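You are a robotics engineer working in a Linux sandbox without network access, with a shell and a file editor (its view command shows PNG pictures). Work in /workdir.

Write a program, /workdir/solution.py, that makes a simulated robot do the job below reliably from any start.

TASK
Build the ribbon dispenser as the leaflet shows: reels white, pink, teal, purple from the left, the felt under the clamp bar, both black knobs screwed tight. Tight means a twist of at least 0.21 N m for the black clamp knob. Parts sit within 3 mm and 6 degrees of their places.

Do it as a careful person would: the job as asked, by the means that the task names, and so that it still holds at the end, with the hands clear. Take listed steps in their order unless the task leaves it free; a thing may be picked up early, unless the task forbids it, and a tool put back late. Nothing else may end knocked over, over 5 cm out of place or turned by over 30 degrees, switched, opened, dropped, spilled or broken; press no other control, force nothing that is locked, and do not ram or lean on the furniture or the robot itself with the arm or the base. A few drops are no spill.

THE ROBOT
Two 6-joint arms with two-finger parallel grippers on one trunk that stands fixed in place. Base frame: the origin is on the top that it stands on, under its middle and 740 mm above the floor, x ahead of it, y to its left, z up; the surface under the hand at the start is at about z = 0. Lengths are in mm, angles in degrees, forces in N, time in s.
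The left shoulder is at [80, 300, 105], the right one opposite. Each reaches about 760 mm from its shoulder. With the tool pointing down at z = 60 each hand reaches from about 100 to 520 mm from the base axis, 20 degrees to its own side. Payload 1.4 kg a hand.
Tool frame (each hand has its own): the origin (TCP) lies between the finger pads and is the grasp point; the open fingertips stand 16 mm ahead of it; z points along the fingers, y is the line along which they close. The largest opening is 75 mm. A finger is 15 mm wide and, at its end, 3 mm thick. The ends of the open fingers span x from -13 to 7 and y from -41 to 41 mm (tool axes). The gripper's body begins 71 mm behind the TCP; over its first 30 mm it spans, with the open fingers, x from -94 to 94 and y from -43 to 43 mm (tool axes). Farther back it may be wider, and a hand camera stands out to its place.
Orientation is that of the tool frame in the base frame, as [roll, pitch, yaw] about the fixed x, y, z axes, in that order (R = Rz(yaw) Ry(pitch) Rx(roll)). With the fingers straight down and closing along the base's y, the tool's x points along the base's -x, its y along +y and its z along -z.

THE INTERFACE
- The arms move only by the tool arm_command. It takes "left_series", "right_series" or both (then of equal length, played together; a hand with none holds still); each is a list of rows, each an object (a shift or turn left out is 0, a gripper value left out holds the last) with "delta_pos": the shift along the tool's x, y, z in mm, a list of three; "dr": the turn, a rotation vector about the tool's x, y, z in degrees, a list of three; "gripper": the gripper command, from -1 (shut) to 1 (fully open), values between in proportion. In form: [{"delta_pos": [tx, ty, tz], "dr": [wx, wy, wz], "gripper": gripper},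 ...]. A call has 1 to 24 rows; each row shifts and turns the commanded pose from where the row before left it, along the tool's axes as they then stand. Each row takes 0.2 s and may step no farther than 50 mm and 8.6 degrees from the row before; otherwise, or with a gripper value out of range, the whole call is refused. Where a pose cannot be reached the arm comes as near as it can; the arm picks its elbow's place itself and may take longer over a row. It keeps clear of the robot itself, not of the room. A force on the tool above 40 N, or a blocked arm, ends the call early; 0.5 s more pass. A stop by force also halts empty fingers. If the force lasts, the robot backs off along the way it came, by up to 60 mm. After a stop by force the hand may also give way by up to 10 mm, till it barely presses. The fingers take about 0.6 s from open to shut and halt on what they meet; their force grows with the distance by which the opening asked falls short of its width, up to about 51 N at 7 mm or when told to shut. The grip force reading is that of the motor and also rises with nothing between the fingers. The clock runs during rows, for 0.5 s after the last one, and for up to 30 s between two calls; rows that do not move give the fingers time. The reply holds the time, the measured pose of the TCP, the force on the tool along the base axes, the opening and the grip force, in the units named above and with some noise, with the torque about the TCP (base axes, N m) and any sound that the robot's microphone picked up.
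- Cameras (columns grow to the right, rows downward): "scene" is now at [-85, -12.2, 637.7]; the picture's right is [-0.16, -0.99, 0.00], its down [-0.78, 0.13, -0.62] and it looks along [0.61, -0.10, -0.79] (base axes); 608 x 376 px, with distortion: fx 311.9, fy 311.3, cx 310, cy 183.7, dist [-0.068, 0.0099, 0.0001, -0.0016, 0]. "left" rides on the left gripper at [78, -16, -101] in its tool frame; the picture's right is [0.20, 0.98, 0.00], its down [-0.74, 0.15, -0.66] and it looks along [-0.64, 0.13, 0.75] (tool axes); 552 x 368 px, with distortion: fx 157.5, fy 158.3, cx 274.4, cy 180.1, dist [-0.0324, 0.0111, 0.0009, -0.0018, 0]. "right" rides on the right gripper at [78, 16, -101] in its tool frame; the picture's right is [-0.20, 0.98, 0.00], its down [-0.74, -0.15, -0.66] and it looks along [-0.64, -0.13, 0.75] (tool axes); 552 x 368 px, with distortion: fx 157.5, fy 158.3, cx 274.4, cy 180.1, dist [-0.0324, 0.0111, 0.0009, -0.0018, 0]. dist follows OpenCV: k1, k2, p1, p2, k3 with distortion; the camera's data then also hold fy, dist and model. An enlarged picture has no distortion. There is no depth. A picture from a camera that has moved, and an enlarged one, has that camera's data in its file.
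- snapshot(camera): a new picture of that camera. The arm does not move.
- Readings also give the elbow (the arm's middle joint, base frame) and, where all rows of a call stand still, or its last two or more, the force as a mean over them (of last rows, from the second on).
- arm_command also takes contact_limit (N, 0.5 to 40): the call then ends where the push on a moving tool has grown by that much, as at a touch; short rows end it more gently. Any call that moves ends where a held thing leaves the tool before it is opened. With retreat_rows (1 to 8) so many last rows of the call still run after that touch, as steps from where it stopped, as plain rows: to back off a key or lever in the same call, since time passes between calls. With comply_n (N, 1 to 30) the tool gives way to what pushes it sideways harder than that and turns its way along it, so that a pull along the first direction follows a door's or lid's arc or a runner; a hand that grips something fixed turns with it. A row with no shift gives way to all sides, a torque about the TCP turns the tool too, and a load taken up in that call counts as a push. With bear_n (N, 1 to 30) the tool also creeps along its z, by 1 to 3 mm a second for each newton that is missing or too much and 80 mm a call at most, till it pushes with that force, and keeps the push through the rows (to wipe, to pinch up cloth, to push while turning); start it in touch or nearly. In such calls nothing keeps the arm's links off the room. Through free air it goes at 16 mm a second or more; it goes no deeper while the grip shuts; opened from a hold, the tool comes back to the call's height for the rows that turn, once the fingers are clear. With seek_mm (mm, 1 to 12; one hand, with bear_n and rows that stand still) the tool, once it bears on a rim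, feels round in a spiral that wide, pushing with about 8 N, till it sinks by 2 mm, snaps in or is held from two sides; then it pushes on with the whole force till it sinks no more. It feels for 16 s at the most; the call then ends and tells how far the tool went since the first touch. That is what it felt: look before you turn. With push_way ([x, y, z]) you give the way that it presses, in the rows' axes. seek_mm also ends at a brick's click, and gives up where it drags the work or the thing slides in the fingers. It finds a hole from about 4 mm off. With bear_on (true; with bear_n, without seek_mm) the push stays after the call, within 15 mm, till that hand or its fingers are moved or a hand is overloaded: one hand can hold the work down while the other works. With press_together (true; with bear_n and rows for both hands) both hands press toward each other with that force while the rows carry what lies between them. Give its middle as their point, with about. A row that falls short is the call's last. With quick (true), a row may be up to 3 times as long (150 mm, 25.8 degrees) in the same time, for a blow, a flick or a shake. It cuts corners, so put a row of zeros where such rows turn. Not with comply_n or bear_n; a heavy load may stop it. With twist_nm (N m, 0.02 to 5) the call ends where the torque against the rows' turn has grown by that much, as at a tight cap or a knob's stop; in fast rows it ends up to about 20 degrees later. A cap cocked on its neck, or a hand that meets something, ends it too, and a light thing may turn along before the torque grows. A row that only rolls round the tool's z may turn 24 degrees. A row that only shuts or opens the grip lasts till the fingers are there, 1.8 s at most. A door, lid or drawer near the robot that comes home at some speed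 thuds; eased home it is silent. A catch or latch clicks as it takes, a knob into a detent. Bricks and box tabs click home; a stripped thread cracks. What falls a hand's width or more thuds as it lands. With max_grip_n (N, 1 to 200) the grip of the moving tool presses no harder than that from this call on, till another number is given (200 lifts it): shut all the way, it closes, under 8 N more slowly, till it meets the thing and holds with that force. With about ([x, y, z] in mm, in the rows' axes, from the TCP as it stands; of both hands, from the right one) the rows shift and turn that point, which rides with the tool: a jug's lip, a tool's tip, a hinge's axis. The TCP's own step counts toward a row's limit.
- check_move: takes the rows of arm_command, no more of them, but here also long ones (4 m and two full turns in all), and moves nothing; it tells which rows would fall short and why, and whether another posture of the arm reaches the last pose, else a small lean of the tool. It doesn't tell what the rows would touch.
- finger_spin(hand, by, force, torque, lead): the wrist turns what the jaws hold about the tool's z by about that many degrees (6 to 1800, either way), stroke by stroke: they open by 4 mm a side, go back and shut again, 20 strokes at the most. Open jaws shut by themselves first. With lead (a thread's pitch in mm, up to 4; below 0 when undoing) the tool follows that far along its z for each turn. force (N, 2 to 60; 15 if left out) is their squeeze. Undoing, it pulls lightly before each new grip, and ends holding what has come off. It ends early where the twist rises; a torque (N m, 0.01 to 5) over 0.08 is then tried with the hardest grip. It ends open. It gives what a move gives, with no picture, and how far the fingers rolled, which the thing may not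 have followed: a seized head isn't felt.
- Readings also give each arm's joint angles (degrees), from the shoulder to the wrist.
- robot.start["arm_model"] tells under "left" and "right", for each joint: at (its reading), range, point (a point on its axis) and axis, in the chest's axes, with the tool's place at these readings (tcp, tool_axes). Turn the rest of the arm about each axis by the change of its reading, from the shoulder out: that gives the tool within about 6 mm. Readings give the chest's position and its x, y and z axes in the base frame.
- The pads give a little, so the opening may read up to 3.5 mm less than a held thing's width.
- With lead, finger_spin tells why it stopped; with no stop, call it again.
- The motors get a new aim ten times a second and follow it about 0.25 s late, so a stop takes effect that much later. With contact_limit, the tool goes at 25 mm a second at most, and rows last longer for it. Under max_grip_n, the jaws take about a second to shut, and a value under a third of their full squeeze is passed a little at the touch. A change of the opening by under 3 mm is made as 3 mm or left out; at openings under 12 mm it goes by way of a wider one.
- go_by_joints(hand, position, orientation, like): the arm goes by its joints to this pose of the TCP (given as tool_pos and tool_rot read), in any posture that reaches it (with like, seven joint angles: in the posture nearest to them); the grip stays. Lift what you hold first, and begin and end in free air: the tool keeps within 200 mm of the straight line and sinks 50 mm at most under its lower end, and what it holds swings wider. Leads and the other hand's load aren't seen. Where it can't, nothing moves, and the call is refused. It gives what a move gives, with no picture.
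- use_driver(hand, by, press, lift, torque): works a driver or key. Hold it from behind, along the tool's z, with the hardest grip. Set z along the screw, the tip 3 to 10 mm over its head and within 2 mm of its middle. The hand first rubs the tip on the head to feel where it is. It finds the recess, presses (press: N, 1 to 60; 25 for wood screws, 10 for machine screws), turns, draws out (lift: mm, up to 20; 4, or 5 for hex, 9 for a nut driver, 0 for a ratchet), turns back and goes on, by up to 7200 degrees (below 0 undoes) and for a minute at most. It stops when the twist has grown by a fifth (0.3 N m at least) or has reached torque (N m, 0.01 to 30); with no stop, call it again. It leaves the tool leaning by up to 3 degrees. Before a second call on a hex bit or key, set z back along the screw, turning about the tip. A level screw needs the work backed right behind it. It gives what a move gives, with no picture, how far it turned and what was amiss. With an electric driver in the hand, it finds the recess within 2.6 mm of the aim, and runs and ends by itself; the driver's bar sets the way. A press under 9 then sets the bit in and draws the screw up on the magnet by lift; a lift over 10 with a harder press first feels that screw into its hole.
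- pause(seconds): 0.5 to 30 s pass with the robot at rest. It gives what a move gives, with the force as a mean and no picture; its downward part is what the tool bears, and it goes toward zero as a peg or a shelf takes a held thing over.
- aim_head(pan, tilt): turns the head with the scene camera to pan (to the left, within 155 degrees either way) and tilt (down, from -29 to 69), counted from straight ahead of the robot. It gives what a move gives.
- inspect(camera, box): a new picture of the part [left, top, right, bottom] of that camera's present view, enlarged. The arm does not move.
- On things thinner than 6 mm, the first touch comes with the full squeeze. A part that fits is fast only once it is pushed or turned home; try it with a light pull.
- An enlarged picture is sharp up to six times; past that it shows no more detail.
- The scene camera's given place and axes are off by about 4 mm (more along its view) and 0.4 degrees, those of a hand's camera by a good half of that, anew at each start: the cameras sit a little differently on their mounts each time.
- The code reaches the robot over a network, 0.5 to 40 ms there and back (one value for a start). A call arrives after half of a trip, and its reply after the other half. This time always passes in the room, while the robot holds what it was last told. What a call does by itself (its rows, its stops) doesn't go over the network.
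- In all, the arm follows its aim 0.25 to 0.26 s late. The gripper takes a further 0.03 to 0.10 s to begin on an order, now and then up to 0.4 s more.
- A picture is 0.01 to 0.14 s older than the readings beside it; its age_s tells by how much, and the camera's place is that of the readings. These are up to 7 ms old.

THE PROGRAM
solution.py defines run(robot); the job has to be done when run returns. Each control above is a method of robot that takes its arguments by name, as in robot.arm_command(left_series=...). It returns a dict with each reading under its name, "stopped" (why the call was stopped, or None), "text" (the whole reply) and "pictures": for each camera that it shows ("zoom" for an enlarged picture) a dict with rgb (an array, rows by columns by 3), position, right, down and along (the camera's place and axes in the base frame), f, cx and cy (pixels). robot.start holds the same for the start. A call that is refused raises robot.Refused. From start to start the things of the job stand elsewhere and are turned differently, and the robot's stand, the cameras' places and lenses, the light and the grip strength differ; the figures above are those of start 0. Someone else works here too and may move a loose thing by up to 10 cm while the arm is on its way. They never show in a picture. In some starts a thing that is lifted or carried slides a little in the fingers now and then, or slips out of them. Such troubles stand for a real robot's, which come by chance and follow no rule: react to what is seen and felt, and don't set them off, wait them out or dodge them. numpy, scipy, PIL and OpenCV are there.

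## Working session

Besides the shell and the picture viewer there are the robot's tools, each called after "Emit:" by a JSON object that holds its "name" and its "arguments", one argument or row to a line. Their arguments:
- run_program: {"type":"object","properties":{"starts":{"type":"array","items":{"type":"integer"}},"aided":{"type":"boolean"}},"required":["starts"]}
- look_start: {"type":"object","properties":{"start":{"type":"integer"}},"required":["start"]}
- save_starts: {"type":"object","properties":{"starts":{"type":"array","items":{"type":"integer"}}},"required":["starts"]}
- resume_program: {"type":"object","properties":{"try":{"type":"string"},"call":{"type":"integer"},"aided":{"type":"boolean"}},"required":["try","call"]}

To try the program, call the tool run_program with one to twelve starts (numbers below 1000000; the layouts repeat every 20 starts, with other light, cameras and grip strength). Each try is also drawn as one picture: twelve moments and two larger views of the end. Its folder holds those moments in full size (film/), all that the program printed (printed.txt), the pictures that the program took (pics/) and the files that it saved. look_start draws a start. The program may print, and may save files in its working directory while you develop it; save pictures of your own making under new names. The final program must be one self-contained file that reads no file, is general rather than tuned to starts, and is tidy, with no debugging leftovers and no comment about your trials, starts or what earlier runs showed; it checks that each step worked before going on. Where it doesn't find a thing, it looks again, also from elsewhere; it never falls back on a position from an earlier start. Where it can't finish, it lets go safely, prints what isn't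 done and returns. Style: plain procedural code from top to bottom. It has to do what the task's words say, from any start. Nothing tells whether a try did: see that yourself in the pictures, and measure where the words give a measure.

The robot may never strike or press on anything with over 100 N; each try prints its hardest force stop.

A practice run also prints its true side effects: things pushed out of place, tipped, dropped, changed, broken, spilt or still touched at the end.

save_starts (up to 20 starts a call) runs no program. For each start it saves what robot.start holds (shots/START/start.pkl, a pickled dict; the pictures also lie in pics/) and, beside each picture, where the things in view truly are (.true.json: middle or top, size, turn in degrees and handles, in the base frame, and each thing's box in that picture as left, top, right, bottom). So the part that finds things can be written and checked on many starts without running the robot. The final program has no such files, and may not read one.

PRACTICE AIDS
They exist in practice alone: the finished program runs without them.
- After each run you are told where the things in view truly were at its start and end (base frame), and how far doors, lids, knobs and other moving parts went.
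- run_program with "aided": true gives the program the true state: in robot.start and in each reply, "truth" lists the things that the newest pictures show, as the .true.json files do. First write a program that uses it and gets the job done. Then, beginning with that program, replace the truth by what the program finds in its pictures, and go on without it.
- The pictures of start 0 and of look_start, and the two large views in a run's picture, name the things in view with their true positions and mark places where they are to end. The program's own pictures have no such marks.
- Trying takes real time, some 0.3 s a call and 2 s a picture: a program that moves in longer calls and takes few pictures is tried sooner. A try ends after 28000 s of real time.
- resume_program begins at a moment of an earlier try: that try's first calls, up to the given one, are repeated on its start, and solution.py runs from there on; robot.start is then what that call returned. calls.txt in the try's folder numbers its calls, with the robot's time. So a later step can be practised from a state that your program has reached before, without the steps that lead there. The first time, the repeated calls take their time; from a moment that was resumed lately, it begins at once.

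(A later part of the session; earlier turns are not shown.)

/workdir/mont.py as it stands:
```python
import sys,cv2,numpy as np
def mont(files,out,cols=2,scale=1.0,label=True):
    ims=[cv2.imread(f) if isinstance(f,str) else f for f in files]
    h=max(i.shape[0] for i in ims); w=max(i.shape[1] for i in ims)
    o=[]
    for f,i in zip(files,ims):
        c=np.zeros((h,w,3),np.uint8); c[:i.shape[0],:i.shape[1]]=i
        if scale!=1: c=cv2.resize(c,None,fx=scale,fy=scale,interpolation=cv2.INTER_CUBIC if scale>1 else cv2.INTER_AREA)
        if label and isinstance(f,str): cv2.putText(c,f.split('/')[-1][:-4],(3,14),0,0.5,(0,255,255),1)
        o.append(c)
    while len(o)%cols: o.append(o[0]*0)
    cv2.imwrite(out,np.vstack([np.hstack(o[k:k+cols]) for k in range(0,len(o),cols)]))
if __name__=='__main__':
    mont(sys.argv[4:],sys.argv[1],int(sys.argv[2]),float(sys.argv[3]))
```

Emit:
{"name": "run_program", "arguments": {
  "starts": [141,143,144,146,149,150,157,158,160,162,165,174]
}}

```text
start 141: the program ran to its end; ended at 835 s after 732 calls; force stops 0; side effects: none; picture: runs/050_start141/film.png
truly, at the start (base frame, mm): wooden upright middle [405.0, 322.0, 47.0], turned -93.0 degrees; wooden upright middle [403.0, 276.0, 47.0], turned -93.0 degrees; wooden upright middle [401.0, 230.0, 47.0], turned -93.0 degrees; wooden upright middle [398.0, 184.0, 47.0], turned -93.0 degrees; wooden upright middle [396.0, 138.0, 47.0], turned -93.0 degrees; white lace reel middle [379.0, -312.0, 34.0], turned 7.0 degrees; pink ribbon reel middle [291.0, -413.0, 34.0], turned 7.0 degrees; teal ribbon reel middle [390.0, -401.0, 34.0], turned 7.0 degrees; purple ribbon reel middle [280.0, -324.0, 34.0], turned 7.0 degrees; green felt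 strip middle [256.0, 237.0, 19.0], turned -93.0 degrees; silver clamp bar middle [311.0, 234.0, 20.0], turned -93.0 degrees; black clamp knob middle [172.0, -248.0, 7.0], turned 124.0 degrees; black clamp knob middle [360.0, -243.0, 15.0], turned -83.0 degrees; board of uprights middle [346.0, 232.0, 8.0], turned -93.0 degrees; board of reels middle [332.0, -338.0, 7.0], turned -83.0 degrees; small pink lace top middle [602.0, 277.0, 31.0], its own corners (two of the hem, then the upper outer ends) [[618.0, 350.0, 10.0], [666.0, 185.0, 2.0], [597.0, 252.0, 1.0], [583.0, 273.0, 1.0]], the middle of its top edge [662.0, 247.0, 2.0], 15% lying open
truly, at the end (base frame, mm): wooden upright middle [344.0, 26.0, 51.0], turned -90.0 degrees; wooden upright middle [344.0, -16.0, 51.0], turned -90.0 degrees; wooden upright middle [344.0, -60.0, 51.0], turned -90.0 degrees; wooden upright middle [344.0, -103.0, 51.0], turned -90.0 degrees; wooden upright middle [344.0, -146.0, 51.0], turned -90.0 degrees; white lace reel middle [343.0, 5.0, 71.0], turned 0.0 degrees; pink ribbon reel middle [344.0, -38.0, 72.0], turned 180.0 degrees; teal ribbon reel middle [343.0, -81.0, 72.0], turned -1.0 degrees; purple ribbon reel middle [344.0, -124.0, 72.0], turned 1.0 degrees; green felt strip middle [260.0, -61.0, 26.0], turned -90.0 degrees; silver clamp bar middle [259.0, -61.0, 33.0], turned -90.0 degrees; black clamp knob middle [260.0, -164.0, 43.0], turned 76.0 degrees; black clamp knob middle [260.0, 44.0, 43.0], turned -113.0 degrees; board of reels middle [332.0, -338.0, 7.0], turned -83.0 degrees; board of uprights middle [346.0, 232.0, 8.0], turned -93.0 degrees
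The dispenser is built.

start 143: the program ran to its end; ended at 790 s after 690 calls; force stops 0; side effects: none; picture: runs/050_start143/film.png
truly, at the start (base frame, mm): wooden upright middle [327.0, 237.0, 47.0], turned -86.0 degrees; wooden upright middle [330.0, 191.0, 47.0], turned -86.0 degrees; wooden upright middle [333.0, 145.0, 47.0], turned -86.0 degrees; wooden upright middle [336.0, 99.0, 47.0], turned -86.0 degrees; wooden upright middle [339.0, 53.0, 47.0], turned -86.0 degrees; white lace reel middle [325.0, -425.0, 34.0], turned 0.0 degrees; pink ribbon reel middle [225.0, -515.0, 34.0], turned 0.0 degrees; teal ribbon reel middle [325.0, -515.0, 34.0], turned 0.0 degrees; green felt strip middle [188.0, 136.0, 19.0], turned -86.0 degrees; silver clamp bar middle [243.0, 140.0, 20.0], turned -86.0 degrees; black clamp knob middle [292.0, -336.0, 15.0], turned -99.0 degrees; black clamp knob middle [350.0, -363.0, 15.0], turned -68.0 degrees; purple sock middle [546.0, 307.0, 19.0], its own corners (two of the hem, then the upper outer ends) [[492.0, 277.0, 3.0], [598.0, 326.0, 1.0], [564.0, 342.0, 2.0], [551.0, 343.0, 7.0]], the middle of its top edge [566.0, 320.0, 51.0], 38% lying open; dispenser leaflet middle [526.0, -148.0, 133.0], turned -87.0 degrees; purple sock middle [553.0, 377.0, 16.0], its own corners (two of the hem, then the upper outer ends) [[488.0, 361.0, 3.0], [571.0, 411.0, 9.0], [540.0, 426.0, 2.0], [585.0, 416.0, 19.0]], the middle of its top edge [586.0, 362.0, 15.0], 40% lying open; small pink lace top middle [552.0, 177.0, 31.0], its own corners (two of the hem, then the upper outer ends) [[568.0, 250.0, 10.0], [616.0, 85.0, 2.0], [547.0, 152.0, 1.0], [533.0, 173.0, 1.0]], the middle of its top edge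 [612.0, 147.0, 2.0], 15% lying open
truly, at the end (base frame, mm): wooden upright middle [293.0, -73.0, 51.0], turned -90.0 degrees; wooden upright middle [293.0, -117.0, 51.0], turned -90.0 degrees; wooden upright middle [293.0, -160.0, 51.0], turned -90.0 degrees; wooden upright middle [294.0, -204.0, 51.0], turned -90.0 degrees; wooden upright middle [293.0, -247.0, 51.0], turned -90.0 degrees; white lace reel middle [293.0, -95.0, 71.0], turned 0.0 degrees; pink ribbon reel middle [293.0, -138.0, 72.0], turned 0.0 degrees; teal ribbon reel middle [293.0, -182.0, 72.0], turned 1.0 degrees; purple ribbon reel middle [293.0, -225.0, 71.0], turned -1.0 degrees; green felt strip middle [209.0, -160.0, 26.0], turned -90.0 degrees; silver clamp bar middle [209.0, -160.0, 33.0], turned -90.0 degrees; black clamp knob middle [209.0, -56.0, 43.0], turned -128.0 degrees; black clamp knob middle [209.0, -264.0, 43.0], turned -81.0 degrees; board of reels middle [275.0, -445.0, 7.0], turned -90.0 degrees; dispenser base middle [264.0, -160.0, 25.0], turned -90.0 degrees; board of uprights middle [278.0, 142.0, 8.0], turned -86.0 degrees
The dispenser is built.

start 144: the program ran to its end; ended at 807 s after 709 calls; force stops 0; side effects: none; picture: runs/050_start144/film.png
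truly, at the start (base frame, mm): wooden upright middle [360.0, 282.0, 47.0], turned -95.0 degrees; wooden upright middle [356.0, 236.0, 47.0], turned -95.0 degrees; wooden upright middle [352.0, 190.0, 47.0], turned -95.0 degrees; wooden upright middle [348.0, 145.0, 47.0], turned -95.0 degrees; wooden upright middle [345.0, 99.0, 47.0], turned -95.0 degrees; white lace reel middle [323.0, -368.0, 34.0], turned 3.0 degrees; pink ribbon reel middle [228.0, -463.0, 34.0], turned 3.0 degrees; teal ribbon reel middle [328.0, -458.0, 34.0], turned 3.0 degrees; purple ribbon reel middle [223.0, -374.0, 34.0], turned 3.0 degrees; green felt strip middle [208.0, 202.0, 19.0], turned -95.0 degrees; silver clamp bar middle [262.0, 198.0, 20.0], turned -95.0 degrees; black clamp knob middle [262.0, -281.0, 15.0], turned -135.0 degrees; black clamp knob middle [348.0, -299.0, 15.0], turned -52.0 degrees; board of uprights middle [297.0, 195.0, 8.0], turned -95.0 degrees; small pink lace top middle [552.0, 227.0, 31.0], its own corners (two of the hem, then the upper outer ends) [[568.0, 300.0, 10.0], [616.0, 135.0, 2.0], [547.0, 202.0, 1.0], [533.0, 223.0, 1.0]], the middle of its top edge [612.0, 197.0, 2.0], 15% lying open; purple sock middle [546.0, 357.0, 19.0], its own corners (two of the hem, then the upper outer ends) [[492.0, 327.0, 3.0], [598.0, 376.0, 1.0], [564.0, 392.0, 2.0], [551.0, 393.0, 7.0]], the middle of its top edge [566.0, 370.0, 51.0], 38% lying open
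truly, at the end (base frame, mm): wooden upright middle [294.0, -23.0, 51.0], turned -90.0 degrees; wooden upright middle [294.0, -66.0, 51.0], turned -90.0 degrees; wooden upright middle [294.0, -110.0, 51.0], turned -90.0 degrees; wooden upright middle [293.0, -153.0, 51.0], turned -90.0 degrees; wooden upright middle [293.0, -197.0, 51.0], turned -90.0 degrees; white lace reel middle [293.0, -45.0, 71.0], turned 0.0 degrees; pink ribbon reel middle [294.0, -88.0, 71.0], turned -180.0 degrees; teal ribbon reel middle [294.0, -132.0, 71.0], turned 180.0 degrees; purple ribbon reel middle [293.0, -175.0, 72.0], turned 0.0 degrees; green felt strip middle [210.0, -110.0, 26.0], turned -90.0 degrees; silver clamp bar middle [209.0, -109.0, 33.0], turned -90.0 degrees; black clamp knob middle [210.0, -6.0, 43.0], turned -160.0 degrees; black clamp knob middle [209.0, -214.0, 43.0], turned -79.0 degrees; board of reels middle [274.0, -391.0, 7.0], turned -87.0 degrees; board of uprights middle [297.0, 195.0, 8.0], turned -95.0 degrees; green shorts middle [546.0, -438.0, 37.0], its own corners (two of the hem, then the upper outer ends) [[508.0, -414.0, 1.0], [527.0, -500.0, 2.0], [577.0, -462.0, 2.0], [592.0, -413.0, 1.0]], the middle of its top edge [638.0, -432.0, 6.0], 24% lying open
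The dispenser is built.

start 146: the program ran to its end; ended at 833 s after 720 calls; force stops 0; side effects: none; picture: runs/050_start146/film.png
truly, at the start (base frame, mm): wooden upright middle [389.0, 329.0, 47.0], turned -96.0 degrees; wooden upright middle [384.0, 284.0, 47.0], turned -96.0 degrees; wooden upright middle [380.0, 238.0, 47.0], turned -96.0 degrees; wooden upright middle [375.0, 192.0, 47.0], turned -96.0 degrees; wooden upright middle [370.0, 146.0, 47.0], turned -96.0 degrees; white lace reel middle [373.0, -309.0, 34.0], turned 0.0 degrees; pink ribbon reel middle [274.0, -399.0, 34.0], turned 0.0 degrees; teal ribbon reel middle [374.0, -399.0, 34.0], turned 0.0 degrees; purple ribbon reel middle [273.0, -309.0, 34.0], turned 0.0 degrees; green felt strip middle [235.0, 253.0, 19.0], turned -96.0 degrees; silver clamp bar middle [290.0, 247.0, 20.0], turned -96.0 degrees; black clamp knob middle [213.0, -254.0, 11.0], turned 29.0 degrees; black clamp knob middle [363.0, -239.0, 15.0], turned -90.0 degrees; board of uprights middle [325.0, 243.0, 8.0], turned -96.0 degrees; board of reels middle [323.0, -329.0, 7.0], turned -90.0 degrees; small pink lace top middle [602.0, 277.0, 31.0], its own corners (two of the hem, then the upper outer ends) [[618.0, 350.0, 10.0], [666.0, 185.0, 2.0], [597.0, 252.0, 1.0], [583.0, 273.0, 1.0]], the middle of its top edge [662.0, 247.0, 2.0], 15% lying open
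truly, at the end (base frame, mm): wooden upright middle [344.0, 27.0, 51.0], turned -90.0 degrees; wooden upright middle [344.0, -16.0, 51.0], turned -90.0 degrees; wooden upright middle [344.0, -60.0, 51.0], turned -90.0 degrees; wooden upright middle [344.0, -103.0, 51.0], turned -90.0 degrees; wooden upright middle [344.0, -147.0, 51.0], turned -90.0 degrees; white lace reel middle [344.0, 5.0, 71.0], turned 180.0 degrees; pink ribbon reel middle [343.0, -38.0, 71.0], turned 0.0 degrees; teal ribbon reel middle [344.0, -81.0, 71.0], turned 0.0 degrees; purple ribbon reel middle [344.0, -124.0, 72.0], turned 0.0 degrees; green felt strip middle [259.0, -59.0, 26.0], turned -90.0 degrees; silver clamp bar middle [260.0, -61.0, 33.0], turned -90.0 degrees; black clamp knob middle [260.0, -164.0, 43.0], turned -56.0 degrees; black clamp knob middle [260.0, 44.0, 43.0], turned -115.0 degrees; board of reels middle [323.0, -329.0, 7.0], turned -90.0 degrees; board of uprights middle [325.0, 244.0, 8.0], turned -96.0 degrees
The dispenser is built.

start 149: the program ran to its end; ended at 815 s after 707 calls; force stops 0; side effects: none; picture: runs/050_start149/film.png
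truly, at the start (base frame, mm): wooden upright middle [400.0, 272.0, 47.0], turned -88.0 degrees; wooden upright middle [401.0, 226.0, 47.0], turned -88.0 degrees; wooden upright middle [402.0, 180.0, 47.0], turned -88.0 degrees; wooden upright middle [403.0, 134.0, 47.0], turned -88.0 degrees; wooden upright middle [405.0, 88.0, 47.0], turned -88.0 degrees; white lace reel middle [379.0, -375.0, 34.0], turned -1.0 degrees; pink ribbon reel middle [278.0, -463.0, 34.0], turned -1.0 degrees; teal ribbon reel middle [378.0, -465.0, 34.0], turned -1.0 degrees; purple ribbon reel middle [279.0, -373.0, 34.0], turned -1.0 degrees; green felt strip middle [257.0, 176.0, 19.0], turned -88.0 degrees; silver clamp bar middle [312.0, 178.0, 20.0], turned -88.0 degrees; black clamp knob middle [290.0, -303.0, 15.0], turned -91.0 degrees; black clamp knob middle [431.0, -269.0, 13.0], turned 172.0 degrees; board of uprights middle [347.0, 179.0, 8.0], turned -88.0 degrees; board of reels middle [329.0, -394.0, 7.0], turned -91.0 degrees; small pink lace top middle [602.0, 227.0, 31.0], its own corners (two of the hem, then the upper outer ends) [[618.0, 300.0, 10.0], [666.0, 135.0, 2.0], [597.0, 202.0, 1.0], [583.0, 223.0, 1.0]], the middle of its top edge [662.0, 197.0, 2.0], 15% lying open
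truly, at the end (base frame, mm): wooden upright middle [343.0, -24.0, 51.0], turned -90.0 degrees; wooden upright middle [343.0, -67.0, 51.0], turned -90.0 degrees; wooden upright middle [343.0, -110.0, 51.0], turned -90.0 degrees; wooden upright middle [343.0, -153.0, 51.0], turned -90.0 degrees; wooden upright middle [344.0, -197.0, 51.0], turned -90.0 degrees; white lace reel middle [344.0, -45.0, 71.0], turned -180.0 degrees; pink ribbon reel middle [343.0, -88.0, 71.0], turned -1.0 degrees; teal ribbon reel middle [343.0, -132.0, 71.0], turned 0.0 degrees; purple ribbon reel middle [344.0, -175.0, 72.0], turned -179.0 degrees; green felt strip middle [260.0, -109.0, 26.0], turned -90.0 degrees; silver clamp bar middle [259.0, -109.0, 33.0], turned -90.0 degrees; black clamp knob middle [260.0, -6.0, 43.0], turned -119.0 degrees; black clamp knob middle [259.0, -214.0, 43.0], turned 86.0 degrees; board of reels middle [329.0, -394.0, 7.0], turned -91.0 degrees; board of uprights middle [347.0, 179.0, 8.0], turned -88.0 degrees; dispenser base middle [314.0, -110.0, 25.0], turned -90.0 degrees
The dispenser is built.

start 150: the program ran to its end; ended at 823 s after 769 calls; force stops 0; side effects: none; picture: runs/050_start150/film.png
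truly, at the start (base frame, mm): wooden upright middle [403.0, 213.0, 47.0], turned -94.0 degrees; wooden upright middle [400.0, 167.0, 47.0], turned -94.0 degrees; wooden upright middle [396.0, 121.0, 47.0], turned -94.0 degrees; wooden upright middle [393.0, 75.0, 47.0], turned -94.0 degrees; wooden upright middle [389.0, 29.0, 47.0], turned -94.0 degrees; white lace reel middle [383.0, -429.0, 34.0], turned -4.0 degrees; pink ribbon reel middle [277.0, -512.0, 34.0], turned -4.0 degrees; teal ribbon reel middle [377.0, -519.0, 34.0], turned -4.0 degrees; purple ribbon reel middle [283.0, -422.0, 34.0], turned -4.0 degrees; green felt strip middle [252.0, 132.0, 19.0], turned -94.0 degrees; silver clamp bar middle [306.0, 128.0, 20.0], turned -94.0 degrees; black clamp knob middle [149.0, -349.0, 7.0], turned 105.0 degrees; black clamp knob middle [384.0, -370.0, 15.0], turned -134.0 degrees; board of reels middle [332.0, -446.0, 7.0], turned -94.0 degrees; board of uprights middle [341.0, 125.0, 8.0], turned -94.0 degrees; purple sock middle [596.0, 307.0, 19.0], its own corners (two of the hem, then the upper outer ends) [[542.0, 277.0, 3.0], [648.0, 326.0, 1.0], [614.0, 342.0, 2.0], [601.0, 343.0, 7.0]], the middle of its top edge [616.0, 320.0, 51.0], 38% lying open
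truly, at the end (base frame, mm): wooden upright middle [343.0, -74.0, 51.0], turned -90.0 degrees; wooden upright middle [343.0, -117.0, 51.0], turned -90.0 degrees; wooden upright middle [343.0, -160.0, 51.0], turned -90.0 degrees; wooden upright middle [343.0, -203.0, 51.0], turned -90.0 degrees; wooden upright middle [343.0, -247.0, 51.0], turned -90.0 degrees; white lace reel middle [343.0, -95.0, 71.0], turned 0.0 degrees; pink ribbon reel middle [344.0, -139.0, 71.0], turned 180.0 degrees; teal ribbon reel middle [343.0, -181.0, 71.0], turned 0.0 degrees; purple ribbon reel middle [343.0, -226.0, 72.0], turned 179.0 degrees; green felt strip middle [259.0, -160.0, 26.0], turned -91.0 degrees; silver clamp bar middle [259.0, -161.0, 33.0], turned -90.0 degrees; black clamp knob middle [259.0, -264.0, 43.0], turned 139.0 degrees; black clamp knob middle [260.0, -56.0, 43.0], turned 136.0 degrees; board of reels middle [332.0, -446.0, 7.0], turned -94.0 degrees; dispenser base middle [314.0, -160.0, 25.0], turned -90.0 degrees; board of uprights middle [341.0, 125.0, 8.0], turned -94.0 degrees
The dispenser is built.

start 157: the program ran to its end; ended at 829 s after 695 calls; force stops 0; side effects: none; picture: runs/050_start157/film.png
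truly, at the start (base frame, mm): wooden upright middle [380.0, 427.0, 47.0], turned -84.0 degrees; wooden upright middle [385.0, 382.0, 47.0], turned -84.0 degrees; wooden upright middle [390.0, 336.0, 47.0], turned -84.0 degrees; wooden upright middle [395.0, 290.0, 47.0], turned -84.0 degrees; wooden upright middle [400.0, 244.0, 47.0], turned -84.0 degrees; white lace reel middle [375.0, -225.0, 34.0], turned 0.0 degrees; pink ribbon reel middle [275.0, -315.0, 34.0], turned 0.0 degrees; teal ribbon reel middle [375.0, -315.0, 34.0], turned 0.0 degrees; purple ribbon reel middle [275.0, -225.0, 34.0], turned 0.0 degrees; green felt strip middle [246.0, 320.0, 19.0], turned -84.0 degrees; silver clamp bar middle [301.0, 326.0, 20.0], turned -84.0 degrees; black clamp knob middle [190.0, -217.0, 7.0], turned 11.0 degrees; black clamp knob middle [364.0, -125.0, 15.0], turned -78.0 degrees; board of uprights middle [336.0, 330.0, 8.0], turned -84.0 degrees; board of reels middle [325.0, -245.0, 7.0], turned -90.0 degrees; green shorts middle [596.0, -288.0, 37.0], its own corners (two of the hem, then the upper outer ends) [[558.0, -264.0, 1.0], [577.0, -350.0, 2.0], [627.0, -312.0, 2.0], [642.0, -263.0, 1.0]], the middle of its top edge [688.0, -282.0, 6.0], 24% lying open
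truly, at the end (base frame, mm): wooden upright middle [345.0, 127.0, 51.0], turned -91.0 degrees; wooden upright middle [345.0, 84.0, 51.0], turned -90.0 degrees; wooden upright middle [344.0, 41.0, 51.0], turned -90.0 degrees; wooden upright middle [344.0, -3.0, 51.0], turned -90.0 degrees; wooden upright middle [344.0, -46.0, 51.0], turned -90.0 degrees; white lace reel middle [344.0, 105.0, 71.0], turned 0.0 degrees; pink ribbon reel middle [344.0, 62.0, 71.0], turned 0.0 degrees; teal ribbon reel middle [345.0, 19.0, 71.0], turned 180.0 degrees; purple ribbon reel middle [344.0, -24.0, 72.0], turned -2.0 degrees; green felt strip middle [261.0, 41.0, 26.0], turned -90.0 degrees; silver clamp bar middle [260.0, 42.0, 33.0], turned -90.0 degrees; black clamp knob middle [260.0, -63.0, 43.0], turned -15.0 degrees; black clamp knob middle [261.0, 145.0, 43.0], turned -110.0 degrees; board of uprights middle [336.0, 330.0, 8.0], turned -84.0 degrees; board of reels middle [325.0, -245.0, 7.0], turned -90.0 degrees
The dispenser is built.

start 158: the program ran to its end; ended at 801 s after 674 calls; force stops 0; side effects: none; picture: runs/050_start158/film.png
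truly, at the start (base frame, mm): wooden upright middle [401.0, 324.0, 47.0], turned -97.0 degrees; wooden upright middle [395.0, 278.0, 47.0], turned -97.0 degrees; wooden upright middle [389.0, 233.0, 47.0], turned -97.0 degrees; wooden upright middle [383.0, 187.0, 47.0], turned -97.0 degrees; wooden upright middle [377.0, 141.0, 47.0], turned -97.0 degrees; white lace reel middle [383.0, -327.0, 34.0], turned 1.0 degrees; pink ribbon reel middle [284.0, -418.0, 34.0], turned 1.0 degrees; teal ribbon reel middle [384.0, -417.0, 34.0], turned 1.0 degrees; purple ribbon reel middle [283.0, -328.0, 34.0], turned 1.0 degrees; green felt strip middle [245.0, 251.0, 19.0], turned -97.0 degrees; silver clamp bar middle [300.0, 244.0, 20.0], turned -97.0 degrees; black clamp knob middle [235.0, -244.0, 15.0], turned -108.0 degrees; black clamp knob middle [394.0, -230.0, 15.0], turned -55.0 degrees; board of uprights middle [335.0, 240.0, 8.0], turned -97.0 degrees; board of reels middle [333.0, -348.0, 7.0], turned -89.0 degrees; small pink lace top middle [602.0, 277.0, 31.0], its own corners (two of the hem, then the upper outer ends) [[618.0, 350.0, 10.0], [666.0, 185.0, 2.0], [597.0, 252.0, 1.0], [583.0, 273.0, 1.0]], the middle of its top edge [662.0, 247.0, 2.0], 15% lying open
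truly, at the end (base frame, mm): wooden upright middle [344.0, 26.0, 51.0], turned -91.0 degrees; wooden upright middle [344.0, -16.0, 51.0], turned -90.0 degrees; wooden upright middle [343.0, -60.0, 51.0], turned -90.0 degrees; wooden upright middle [343.0, -103.0, 51.0], turned -90.0 degrees; wooden upright middle [343.0, -147.0, 51.0], turned -90.0 degrees; white lace reel middle [343.0, 5.0, 72.0], turned 0.0 degrees; pink ribbon reel middle [343.0, -38.0, 71.0], turned 0.0 degrees; teal ribbon reel middle [344.0, -82.0, 72.0], turned -180.0 degrees; purple ribbon reel middle [344.0, -124.0, 72.0], turned 0.0 degrees; green felt strip middle [259.0, -59.0, 26.0], turned -90.0 degrees; silver clamp bar middle [260.0, -60.0, 33.0], turned -90.0 degrees; black clamp knob middle [259.0, -164.0, 43.0], turned -144.0 degrees; black clamp knob middle [260.0, 44.0, 43.0], turned -86.0 degrees; board of reels middle [333.0, -348.0, 7.0], turned -89.0 degrees; board of uprights middle [335.0, 240.0, 8.0], turned -97.0 degrees
The dispenser is built.

start 160: the program ran to its end; ended at 796 s after 676 calls; force stops 0; side effects: none; picture: runs/050_start160/film.png
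truly, at the start (base frame, mm): wooden upright middle [385.0, 336.0, 47.0], turned -90.0 degrees; wooden upright middle [385.0, 290.0, 47.0], turned -90.0 degrees; wooden upright middle [386.0, 244.0, 47.0], turned -90.0 degrees; wooden upright middle [386.0, 198.0, 47.0], turned -90.0 degrees; wooden upright middle [386.0, 152.0, 47.0], turned -90.0 degrees; white lace reel middle [383.0, -320.0, 34.0], turned 2.0 degrees; pink ribbon reel middle [287.0, -414.0, 34.0], turned 2.0 degrees; teal ribbon reel middle [387.0, -410.0, 34.0], turned 2.0 degrees; purple ribbon reel middle [283.0, -324.0, 34.0], turned 2.0 degrees; green felt strip middle [241.0, 244.0, 19.0], turned -90.0 degrees; silver clamp bar middle [296.0, 244.0, 20.0], turned -90.0 degrees; black clamp knob middle [314.0, -262.0, 15.0], turned -170.0 degrees; black clamp knob middle [408.0, -225.0, 15.0], turned -130.0 degrees; board of uprights middle [331.0, 244.0, 8.0], turned -90.0 degrees; board of reels middle [334.0, -342.0, 7.0], turned -88.0 degrees; small pink lace top middle [602.0, 277.0, 31.0], its own corners (two of the hem, then the upper outer ends) [[618.0, 350.0, 10.0], [666.0, 185.0, 2.0], [597.0, 252.0, 1.0], [583.0, 273.0, 1.0]], the middle of its top edge [662.0, 247.0, 2.0], 15% lying open
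truly, at the end (base frame, mm): wooden upright middle [344.0, 27.0, 51.0], turned -90.0 degrees; wooden upright middle [344.0, -17.0, 51.0], turned -90.0 degrees; wooden upright middle [344.0, -60.0, 51.0], turned -90.0 degrees; wooden upright middle [344.0, -103.0, 51.0], turned -90.0 degrees; wooden upright middle [343.0, -147.0, 51.0], turned -90.0 degrees; white lace reel middle [344.0, 5.0, 72.0], turned 180.0 degrees; pink ribbon reel middle [344.0, -38.0, 71.0], turned -180.0 degrees; teal ribbon reel middle [344.0, -81.0, 71.0], turned 180.0 degrees; purple ribbon reel middle [344.0, -125.0, 72.0], turned 0.0 degrees; green felt strip middle [260.0, -60.0, 26.0], turned -91.0 degrees; silver clamp bar middle [259.0, -60.0, 33.0], turned -90.0 degrees; black clamp knob middle [260.0, -164.0, 43.0], turned 141.0 degrees; black clamp knob middle [260.0, 44.0, 43.0], turned -156.0 degrees; board of reels middle [334.0, -342.0, 7.0], turned -88.0 degrees; board of uprights middle [330.0, 244.0, 8.0], turned -90.0 degrees
The dispenser is built.

start 162: the program ran to its end; ended at 871 s after 787 calls; force stops 0; side effects: none; picture: runs/050_start162/film.png
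truly, at the start (base frame, mm): wooden upright middle [326.0, 324.0, 47.0], turned -85.0 degrees; wooden upright middle [330.0, 278.0, 47.0], turned -85.0 degrees; wooden upright middle [334.0, 232.0, 47.0], turned -85.0 degrees; wooden upright middle [338.0, 186.0, 47.0], turned -85.0 degrees; wooden upright middle [342.0, 140.0, 47.0], turned -85.0 degrees; white lace reel middle [325.0, -325.0, 34.0], turned 0.0 degrees; teal ribbon reel middle [325.0, -415.0, 34.0], turned 0.0 degrees; purple ribbon reel middle [225.0, -325.0, 34.0], turned 0.0 degrees; green felt strip middle [190.0, 219.0, 19.0], turned -85.0 degrees; silver clamp bar middle [245.0, 224.0, 20.0], turned -85.0 degrees; black clamp knob middle [129.0, -247.0, 7.0], turned 57.0 degrees; black clamp knob middle [306.0, -246.0, 15.0], turned 47.0 degrees; board of uprights middle [279.0, 227.0, 8.0], turned -85.0 degrees; small pink lace top middle [552.0, 277.0, 31.0], its own corners (two of the hem, then the upper outer ends) [[568.0, 350.0, 10.0], [616.0, 185.0, 2.0], [547.0, 252.0, 1.0], [533.0, 273.0, 1.0]], the middle of its top edge [612.0, 247.0, 2.0], 15% lying open; board of reels middle [275.0, -345.0, 7.0], turned -90.0 degrees; green shorts middle [546.0, -388.0, 37.0], its own corners (two of the hem, then the upper outer ends) [[508.0, -364.0, 1.0], [527.0, -450.0, 2.0], [577.0, -412.0, 2.0], [592.0, -363.0, 1.0]], the middle of its top edge [638.0, -382.0, 6.0], 24% lying open
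truly, at the end (base frame, mm): wooden upright middle [294.0, 26.0, 51.0], turned -90.0 degrees; wooden upright middle [294.0, -17.0, 51.0], turned -90.0 degrees; wooden upright middle [294.0, -60.0, 51.0], turned -90.0 degrees; wooden upright middle [294.0, -103.0, 51.0], turned -90.0 degrees; wooden upright middle [294.0, -147.0, 51.0], turned -90.0 degrees; white lace reel middle [294.0, 5.0, 71.0], turned 0.0 degrees; pink ribbon reel middle [294.0, -38.0, 72.0], turned -180.0 degrees; teal ribbon reel middle [295.0, -82.0, 71.0], turned -180.0 degrees; purple ribbon reel middle [294.0, -125.0, 72.0], turned 0.0 degrees; green felt strip middle [210.0, -61.0, 26.0], turned -90.0 degrees; silver clamp bar middle [210.0, -61.0, 33.0], turned -90.0 degrees; black clamp knob middle [210.0, -165.0, 43.0], turned 26.0 degrees; black clamp knob middle [210.0, 43.0, 43.0], turned 18.0 degrees; board of reels middle [275.0, -345.0, 7.0], turned -90.0 degrees; board of uprights middle [279.0, 227.0, 8.0], turned -85.0 degrees; small blue lace top middle [544.0, -576.0, 32.0], its own corners (two of the hem, then the upper outer ends) [[465.0, -583.0, 6.0], [479.0, -532.0, 1.0], [550.0, -496.0, 41.0], [621.0, -582.0, 1.0]], the middle of its top edge [557.0, -534.0, 59.0], 13% lying open
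The dispenser is built.

start 165: the program ran to its end; ended at 861 s after 735 calls; force stops 0; side effects: none; picture: runs/050_start165/film.png
truly, at the start (base frame, mm): wooden upright middle [402.0, 329.0, 47.0], turned -92.0 degrees; wooden upright middle [400.0, 283.0, 47.0], turned -92.0 degrees; wooden upright middle [399.0, 237.0, 47.0], turned -92.0 degrees; wooden upright middle [398.0, 191.0, 47.0], turned -92.0 degrees; wooden upright middle [397.0, 145.0, 47.0], turned -92.0 degrees; white lace reel middle [374.0, -329.0, 34.0], turned 0.0 degrees; pink ribbon reel middle [274.0, -418.0, 34.0], turned 0.0 degrees; teal ribbon reel middle [374.0, -419.0, 34.0], turned 0.0 degrees; purple ribbon reel middle [274.0, -328.0, 34.0], turned 0.0 degrees; green felt strip middle [254.0, 241.0, 19.0], turned -92.0 degrees; silver clamp bar middle [309.0, 239.0, 20.0], turned -92.0 degrees; black clamp knob middle [265.0, -276.0, 15.0], turned -62.0 degrees; black clamp knob middle [390.0, -214.0, 11.0], turned -178.0 degrees; board of uprights middle [344.0, 238.0, 8.0], turned -92.0 degrees; board of reels middle [324.0, -348.0, 7.0], turned -90.0 degrees; small pink lace top middle [602.0, 277.0, 31.0], its own corners (two of the hem, then the upper outer ends) [[618.0, 350.0, 10.0], [666.0, 185.0, 2.0], [597.0, 252.0, 1.0], [583.0, 273.0, 1.0]], the middle of its top edge [662.0, 247.0, 2.0], 15% lying open
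truly, at the end (base frame, mm): wooden upright middle [344.0, 26.0, 51.0], turned -90.0 degrees; wooden upright middle [344.0, -16.0, 51.0], turned -90.0 degrees; wooden upright middle [344.0, -60.0, 51.0], turned -90.0 degrees; wooden upright middle [344.0, -103.0, 51.0], turned -90.0 degrees; wooden upright middle [343.0, -147.0, 51.0], turned -90.0 degrees; white lace reel middle [343.0, 5.0, 71.0], turned 0.0 degrees; pink ribbon reel middle [343.0, -38.0, 71.0], turned -1.0 degrees; teal ribbon reel middle [344.0, -81.0, 71.0], turned 180.0 degrees; purple ribbon reel middle [344.0, -124.0, 72.0], turned 0.0 degrees; green felt strip middle [259.0, -60.0, 26.0], turned -90.0 degrees; silver clamp bar middle [260.0, -60.0, 33.0], turned -90.0 degrees; black clamp knob middle [260.0, -164.0, 43.0], turned -173.0 degrees; black clamp knob middle [260.0, 44.0, 43.0], turned 51.0 degrees; board of reels middle [324.0, -348.0, 7.0], turned -90.0 degrees; board of uprights middle [344.0, 238.0, 8.0], turned -92.0 degrees
The dispenser is built.

start 174: the program ran to its end; ended at 820 s after 686 calls; force stops 0; side effects: none; picture: runs/050_start174/film.png
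truly, at the start (base frame, mm): wooden upright middle [401.0, 370.0, 47.0], turned -92.0 degrees; wooden upright middle [399.0, 324.0, 47.0], turned -92.0 degrees; wooden upright middle [398.0, 278.0, 47.0], turned -92.0 degrees; wooden upright middle [397.0, 232.0, 47.0], turned -92.0 degrees; wooden upright middle [395.0, 186.0, 47.0], turned -92.0 degrees; white lace reel middle [375.0, -275.0, 34.0], turned 0.0 degrees; pink ribbon reel middle [275.0, -365.0, 34.0], turned 0.0 degrees; teal ribbon reel middle [375.0, -365.0, 34.0], turned 0.0 degrees; purple ribbon reel middle [275.0, -275.0, 34.0], turned 0.0 degrees; green felt strip middle [253.0, 283.0, 19.0], turned -92.0 degrees; silver clamp bar middle [308.0, 281.0, 20.0], turned -92.0 degrees; black clamp knob middle [257.0, -219.0, 15.0], turned -99.0 degrees; black clamp knob middle [423.0, -180.0, 15.0], turned -7.0 degrees; board of uprights middle [343.0, 280.0, 8.0], turned -92.0 degrees; board of reels middle [325.0, -295.0, 7.0], turned -90.0 degrees; small pink lace top middle [602.0, 327.0, 31.0], its own corners (two of the hem, then the upper outer ends) [[618.0, 400.0, 10.0], [666.0, 235.0, 2.0], [597.0, 302.0, 1.0], [583.0, 323.0, 1.0]], the middle of its top edge [662.0, 297.0, 2.0], 15% lying open
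truly, at the end (base frame, mm): wooden upright middle [344.0, 77.0, 51.0], turned -90.0 degrees; wooden upright middle [344.0, 34.0, 51.0], turned -90.0 degrees; wooden upright middle [343.0, -10.0, 51.0], turned -90.0 degrees; wooden upright middle [343.0, -53.0, 51.0], turned -90.0 degrees; wooden upright middle [343.0, -96.0, 51.0], turned -90.0 degrees; white lace reel middle [343.0, 55.0, 72.0], turned 1.0 degrees; pink ribbon reel middle [344.0, 12.0, 71.0], turned 180.0 degrees; teal ribbon reel middle [344.0, -31.0, 71.0], turned -180.0 degrees; purple ribbon reel middle [344.0, -75.0, 72.0], turned 179.0 degrees; green felt strip middle [260.0, -11.0, 26.0], turned -90.0 degrees; silver clamp bar middle [260.0, -11.0, 33.0], turned -90.0 degrees; black clamp knob middle [260.0, -114.0, 43.0], turned 169.0 degrees; black clamp knob middle [260.0, 94.0, 43.0], turned -53.0 degrees; board of reels middle [325.0, -295.0, 7.0], turned -90.0 degrees; board of uprights middle [343.0, 280.0, 8.0], turned -92.0 degrees
The dispenser is built.
```

```bash
cd /workdir && cp solution.py sol_050_final.py && for d in runs/050_*; do echo "$d: $(cat $d/printed.txt | tr '\n' '|')"; done; ls runs/050_start141 runs/050_start141/film; tail -5 runs/050_start141/calls.txt | cut -c1-300
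```

```text
runs/050_start141: The dispenser is built.|
runs/050_start143: The dispenser is built.|
runs/050_start144: The dispenser is built.|
runs/050_start146: The dispenser is built.|
runs/050_start149: The dispenser is built.|
runs/050_start150: The dispenser is built.|
runs/050_start157: The dispenser is built.|
runs/050_start158: The dispenser is built.|
runs/050_start160: The dispenser is built.|
runs/050_start162: The dispenser is built.|
runs/050_start165: The dispenser is built.|
runs/050_start174: The dispenser is built.|
runs/050_start141:
calls.txt
film
film.png
pics
printed.txt
solution.py

runs/050_start141/film:
00_0s.png
01_45s.png
02_68s.png
03_106s.png
04_158s.png
05_201s.png
06_283s.png
07_354s.png
08_487s.png
09_670s.png
10_745s.png
11_835s.png
728 828.9 s arm_command
729 830.2 s arm_command
730 830.2 s inspect
731 835.4 s arm_command
732 835.4 s inspect
```

View /workdir/runs/050_start162/film.png

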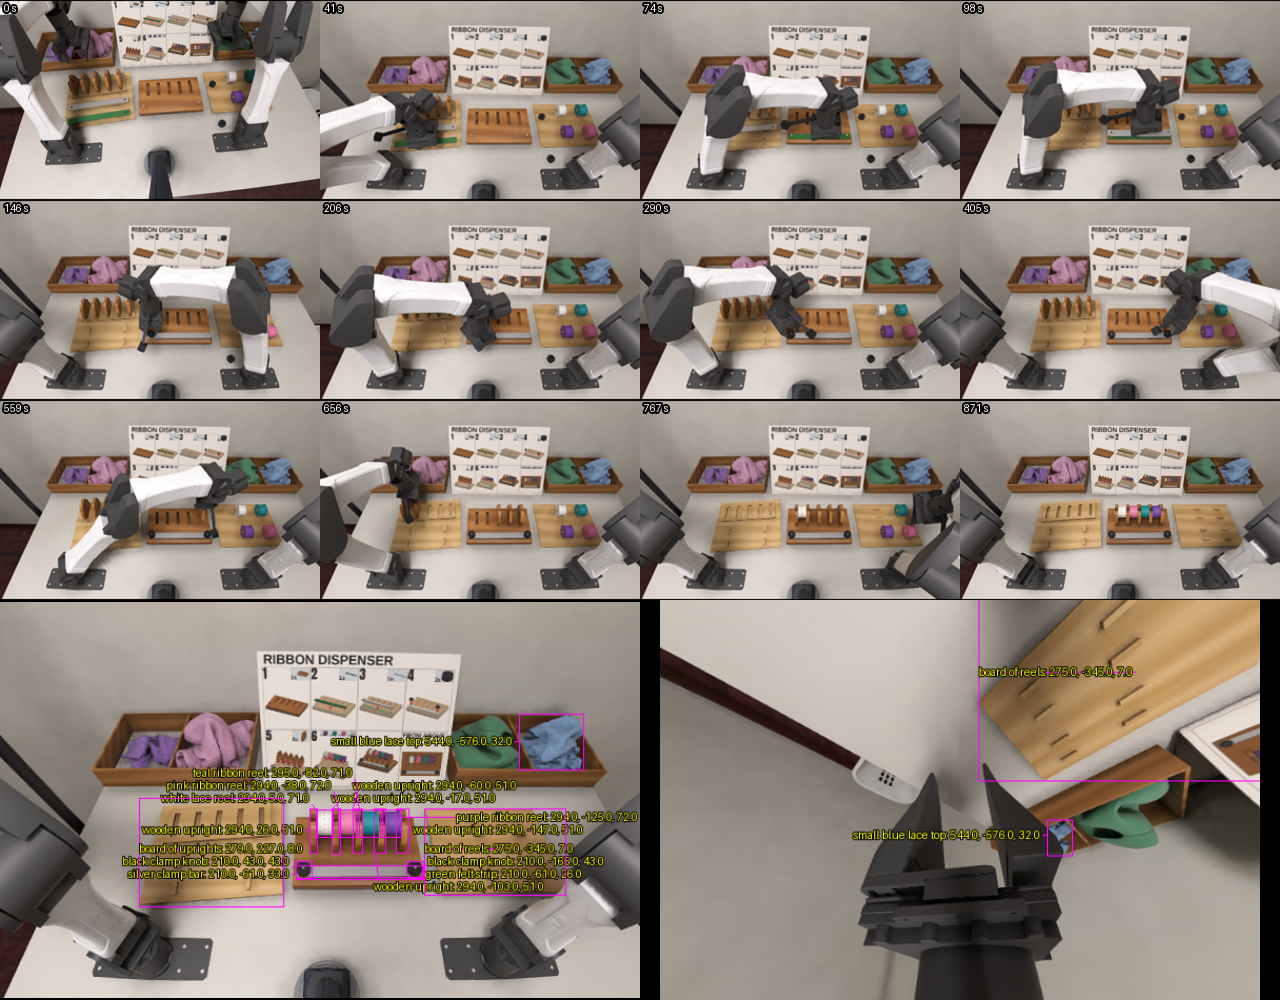

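```bash
cd /workdir && files=""; for d in runs/050_*; do f=$(ls $d/pics/*.png | sort -V | tail -1); files="$files $f"; done; echo $files; python3 mont.py /tmp/ends050.png 3 0.75 $files; ls pics | head -30; ls runs/050_start141/pics | head; ls runs/050_start141/pics | wc -l
```

```text
runs/050_start141/pics/783_zoom.png runs/050_start143/pics/741_zoom.png runs/050_start144/pics/761_zoom.png runs/050_start146/pics/772_zoom.png runs/050_start149/pics/758_zoom.png runs/050_start150/pics/818_zoom.png runs/050_start157/pics/745_zoom.png runs/050_start158/pics/723_zoom.png runs/050_start160/pics/726_zoom.png runs/050_start162/pics/840_zoom.png runs/050_start165/pics/787_zoom.png runs/050_start174/pics/737_zoom.png
m.png
m2.png
scenes0.png
scenes1.png
scenes2.png
scenes3.png
scenes4.png
000_left.json
000_left.png
000_right.json
000_right.png
000_scene.json
000_scene.png
003_zoom.json
003_zoom.png
007_zoom.json
007_zoom.png
556
```

View /tmp/ends050.png

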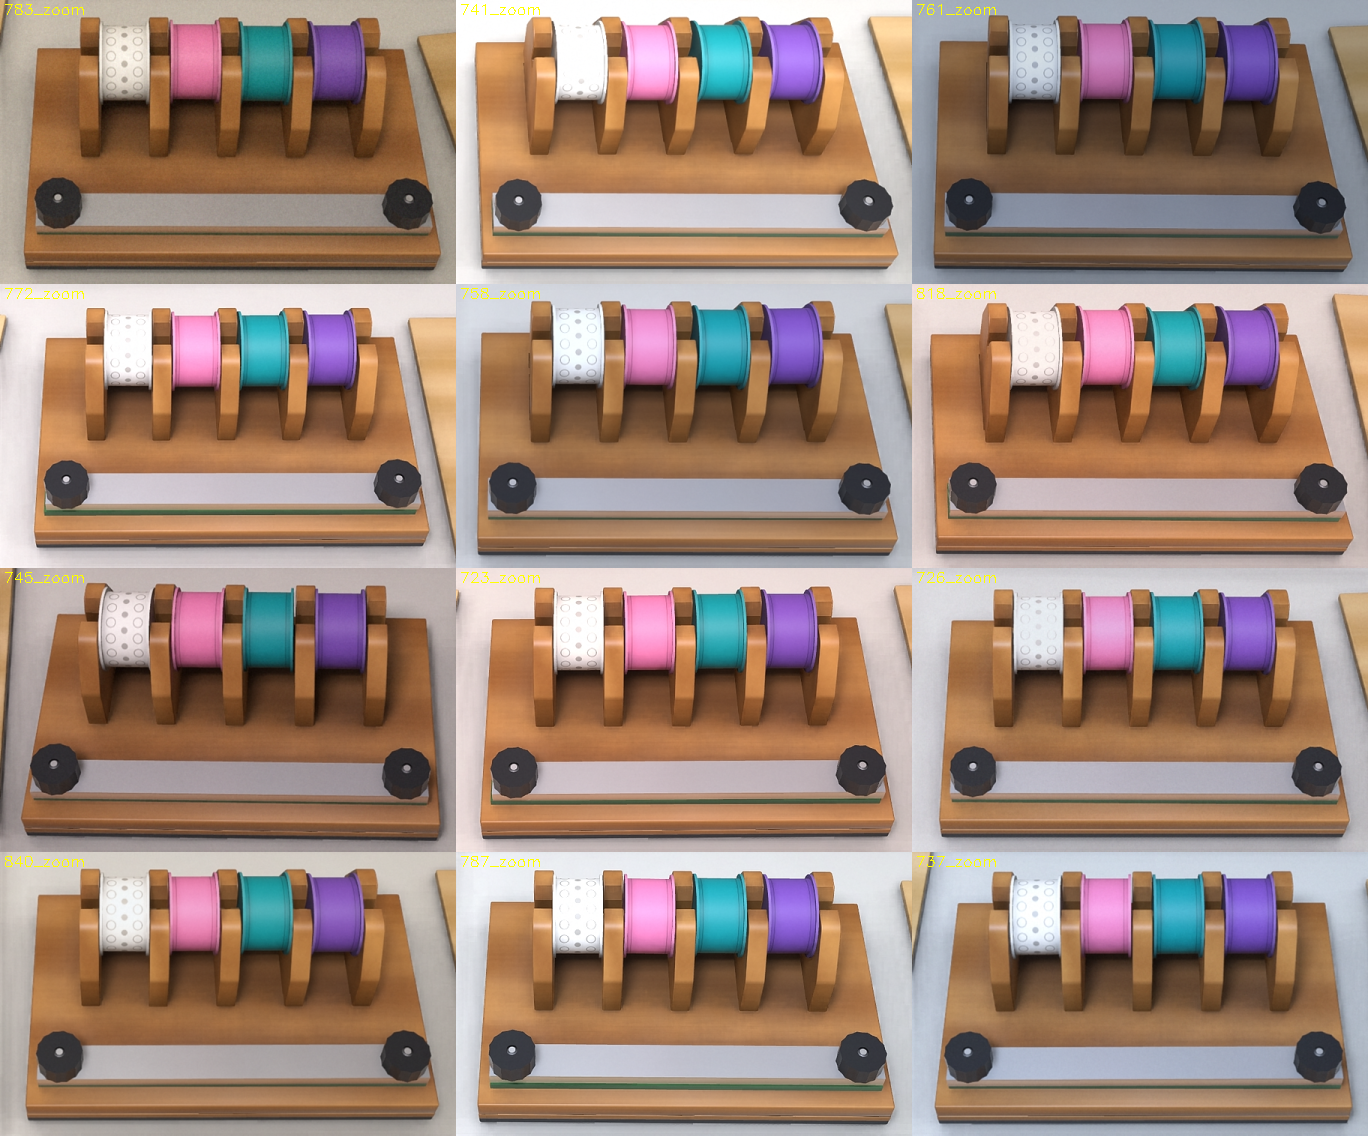

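```bash
cd /workdir && cat exp_res.py; echo ------; cat exp.py | head -40; echo -----; cat src/1_dbg.py; grep -v "arm_command$\|inspect$\|snapshot$" runs/050_start141/calls.txt | head; ls runs | tail -30
```

```text
import lib
from lib import *
def go(robot,cp,step,name,screw=False):
    job=restore(robot,cp)
    back_off(job); take_stock(job); kind,seat=STEPS[step]
    try:
        fetch(job,name,seat,1)
        if job['holder'][name] in SIDE: put_in(job,name,seat)
        checkpoint(job,'in')
        if screw: screw_down(job,name,seat)
        print('OK')
    except job['mishaps'] as e:
        log(job,'MISHAP',e); print('mishap',e)
        for c in ('scene','left','right'): shot(job,look(job,c),[],[])
        checkpoint(job,'mishap')
def mnt(robot,cp,step):
    job=restore(robot,cp); kind,seat=STEPS[step]
    back_off(job); take_stock(job)
    try: print('OK',mount(job,kind,seat))
    except job['mishaps'] as e: print('failed',e)
------
import sys; sys.path.insert(0,'/workdir')
from lib import *
def aided(job):
    T=job['robot'].snapshot(camera='scene')['truth']; F=job['frames']; H=job['holder']
    def put(n,c,z,yaw): F[n]=pose((c[0],c[1],z),z=yaw); H[n]=None
    k=u=0
    for t in T:
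        n,c=t['name'],t['centre']
        if 'upright' in n and 'board' not in n: put(f'upright {u}',c,8,t['yaw']+90); u+=1
        if 'felt' in n: put('felt',c,16,t['yaw']+90)
        if 'bar' in n: put('bar',c,16,t['yaw']+90)
        if 'knob' in n: put(f'knob {k}',c,t['foot_top_z'][0],0); k+=1
        if n.endswith('reel'): put(n.split()[0],c,34,t['yaw'])
        if n=='board of uprights': put('rack',c,0,t['yaw']+90)
        if n=='board of reels': put('tray',c,0,t['yaw']+90)
        if n=='dispenser base': put('base',c,0,t['yaw']+90)
    log(job,'AIDED',{n:F[n][:3,3].round().tolist() for n in H})
def truth(job,word,cam='scene'):
    r=job['robot'].snapshot(camera=cam)
    return [(t['name'][:12],np.round(t['centre'],1).tolist(),t.get('yaw'),t.get('foot_top_z')) for t in r['truth'] if word in t['name']]
def extra(r): return ' | '.join(l for l in r['text'].split('\n') if not l.startswith(('left_','right_','chest','head','t:','truth')))[:500]
-----
import os, pickle, time  # DBG
np.set_printoptions(precision=2, suppress=True, linewidth=250)  # DBG
def log(job, *a):  # DBG
    with open('log.txt', 'a') as f: print(f"{job['reply']['t']:6.1f}", *a, file=f)  # DBG
def shot(job, view, bodies, others):  # DBG
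    n = job['nshot'] = job.get('nshot', 0) + 1  # DBG
    im = (255 * (view['rgb'][:, :, ::-1] / 255.) ** 0.75).astype(np.uint8)  # DBG
    for b in bodies:  # DBG
        px, nr, w, _ = visible_edges(job['frames'], view, b, others)  # DBG
        if not len(px): continue  # DBG
        m, c = match_edges(view, px, nr, 2)  # DBG
        for p, mm, cc in zip(px, m, c): cv2.circle(im, tuple(int(v) for v in np.round(p * 16)), 10, (0, 255, 0) if abs(mm) < 1.3 and cc > 0.15 else (0, 0, 255), -1, cv2.LINE_AA, 4)  # DBG
    os.makedirs('o', exist_ok=True); cv2.imwrite(f'o/{n:03d}.jpg', im)  # DBG
    pickle.dump(dict(view={k: v for k, v in view.items() if k not in ('smooth', 'distances', 'rgb')}, png=cv2.imencode('.png', view['rgb'])[1], frames=job['frames'], holder=job['holder'], arms=job['arms']), open(f'o/{n:03d}.pkl', 'wb'))  # DBG
    log(job, '   shot', n)  # DBG
def checkpoint(job, name):  # DBG
    pickle.dump({k: v for k, v in job.items() if k not in ('robot', 'reply', 'mishaps')}, open(f'cp_{name}.pkl', 'wb')); log(job, 'CHECKPOINT', name)  # DBG
def restore(robot, path):  # DBG
    job = pickle.load(open('/workdir/runs/' + path, 'rb')); job['robot'] = robot; job['mishaps'] = (Failed, robot.Refused); job['nshot'] = 0; job.setdefault('misses', []); take_reading(job, robot.start); return job  # DBG
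7 7.5 s aim_head
238 291.3 s check_move
239 291.3 s check_move
240 291.3 s check_move
241 291.3 s check_move
242 291.4 s check_move
243 291.4 s check_move
244 291.4 s check_move
245 291.4 s check_move
246 291.4 s check_move
046_start115
046_start117
046_start118
047_start115
048_start17
048_start3
049_start120
049_start122
049_start125
049_start127
049_start128
049_start131
049_start132
049_start133
049_start134
049_start135
049_start136
049_start139
050_start141
050_start143
050_start144
050_start146
050_start149
050_start150
050_start157
050_start158
050_start160
050_start162
050_start165
050_start174
```

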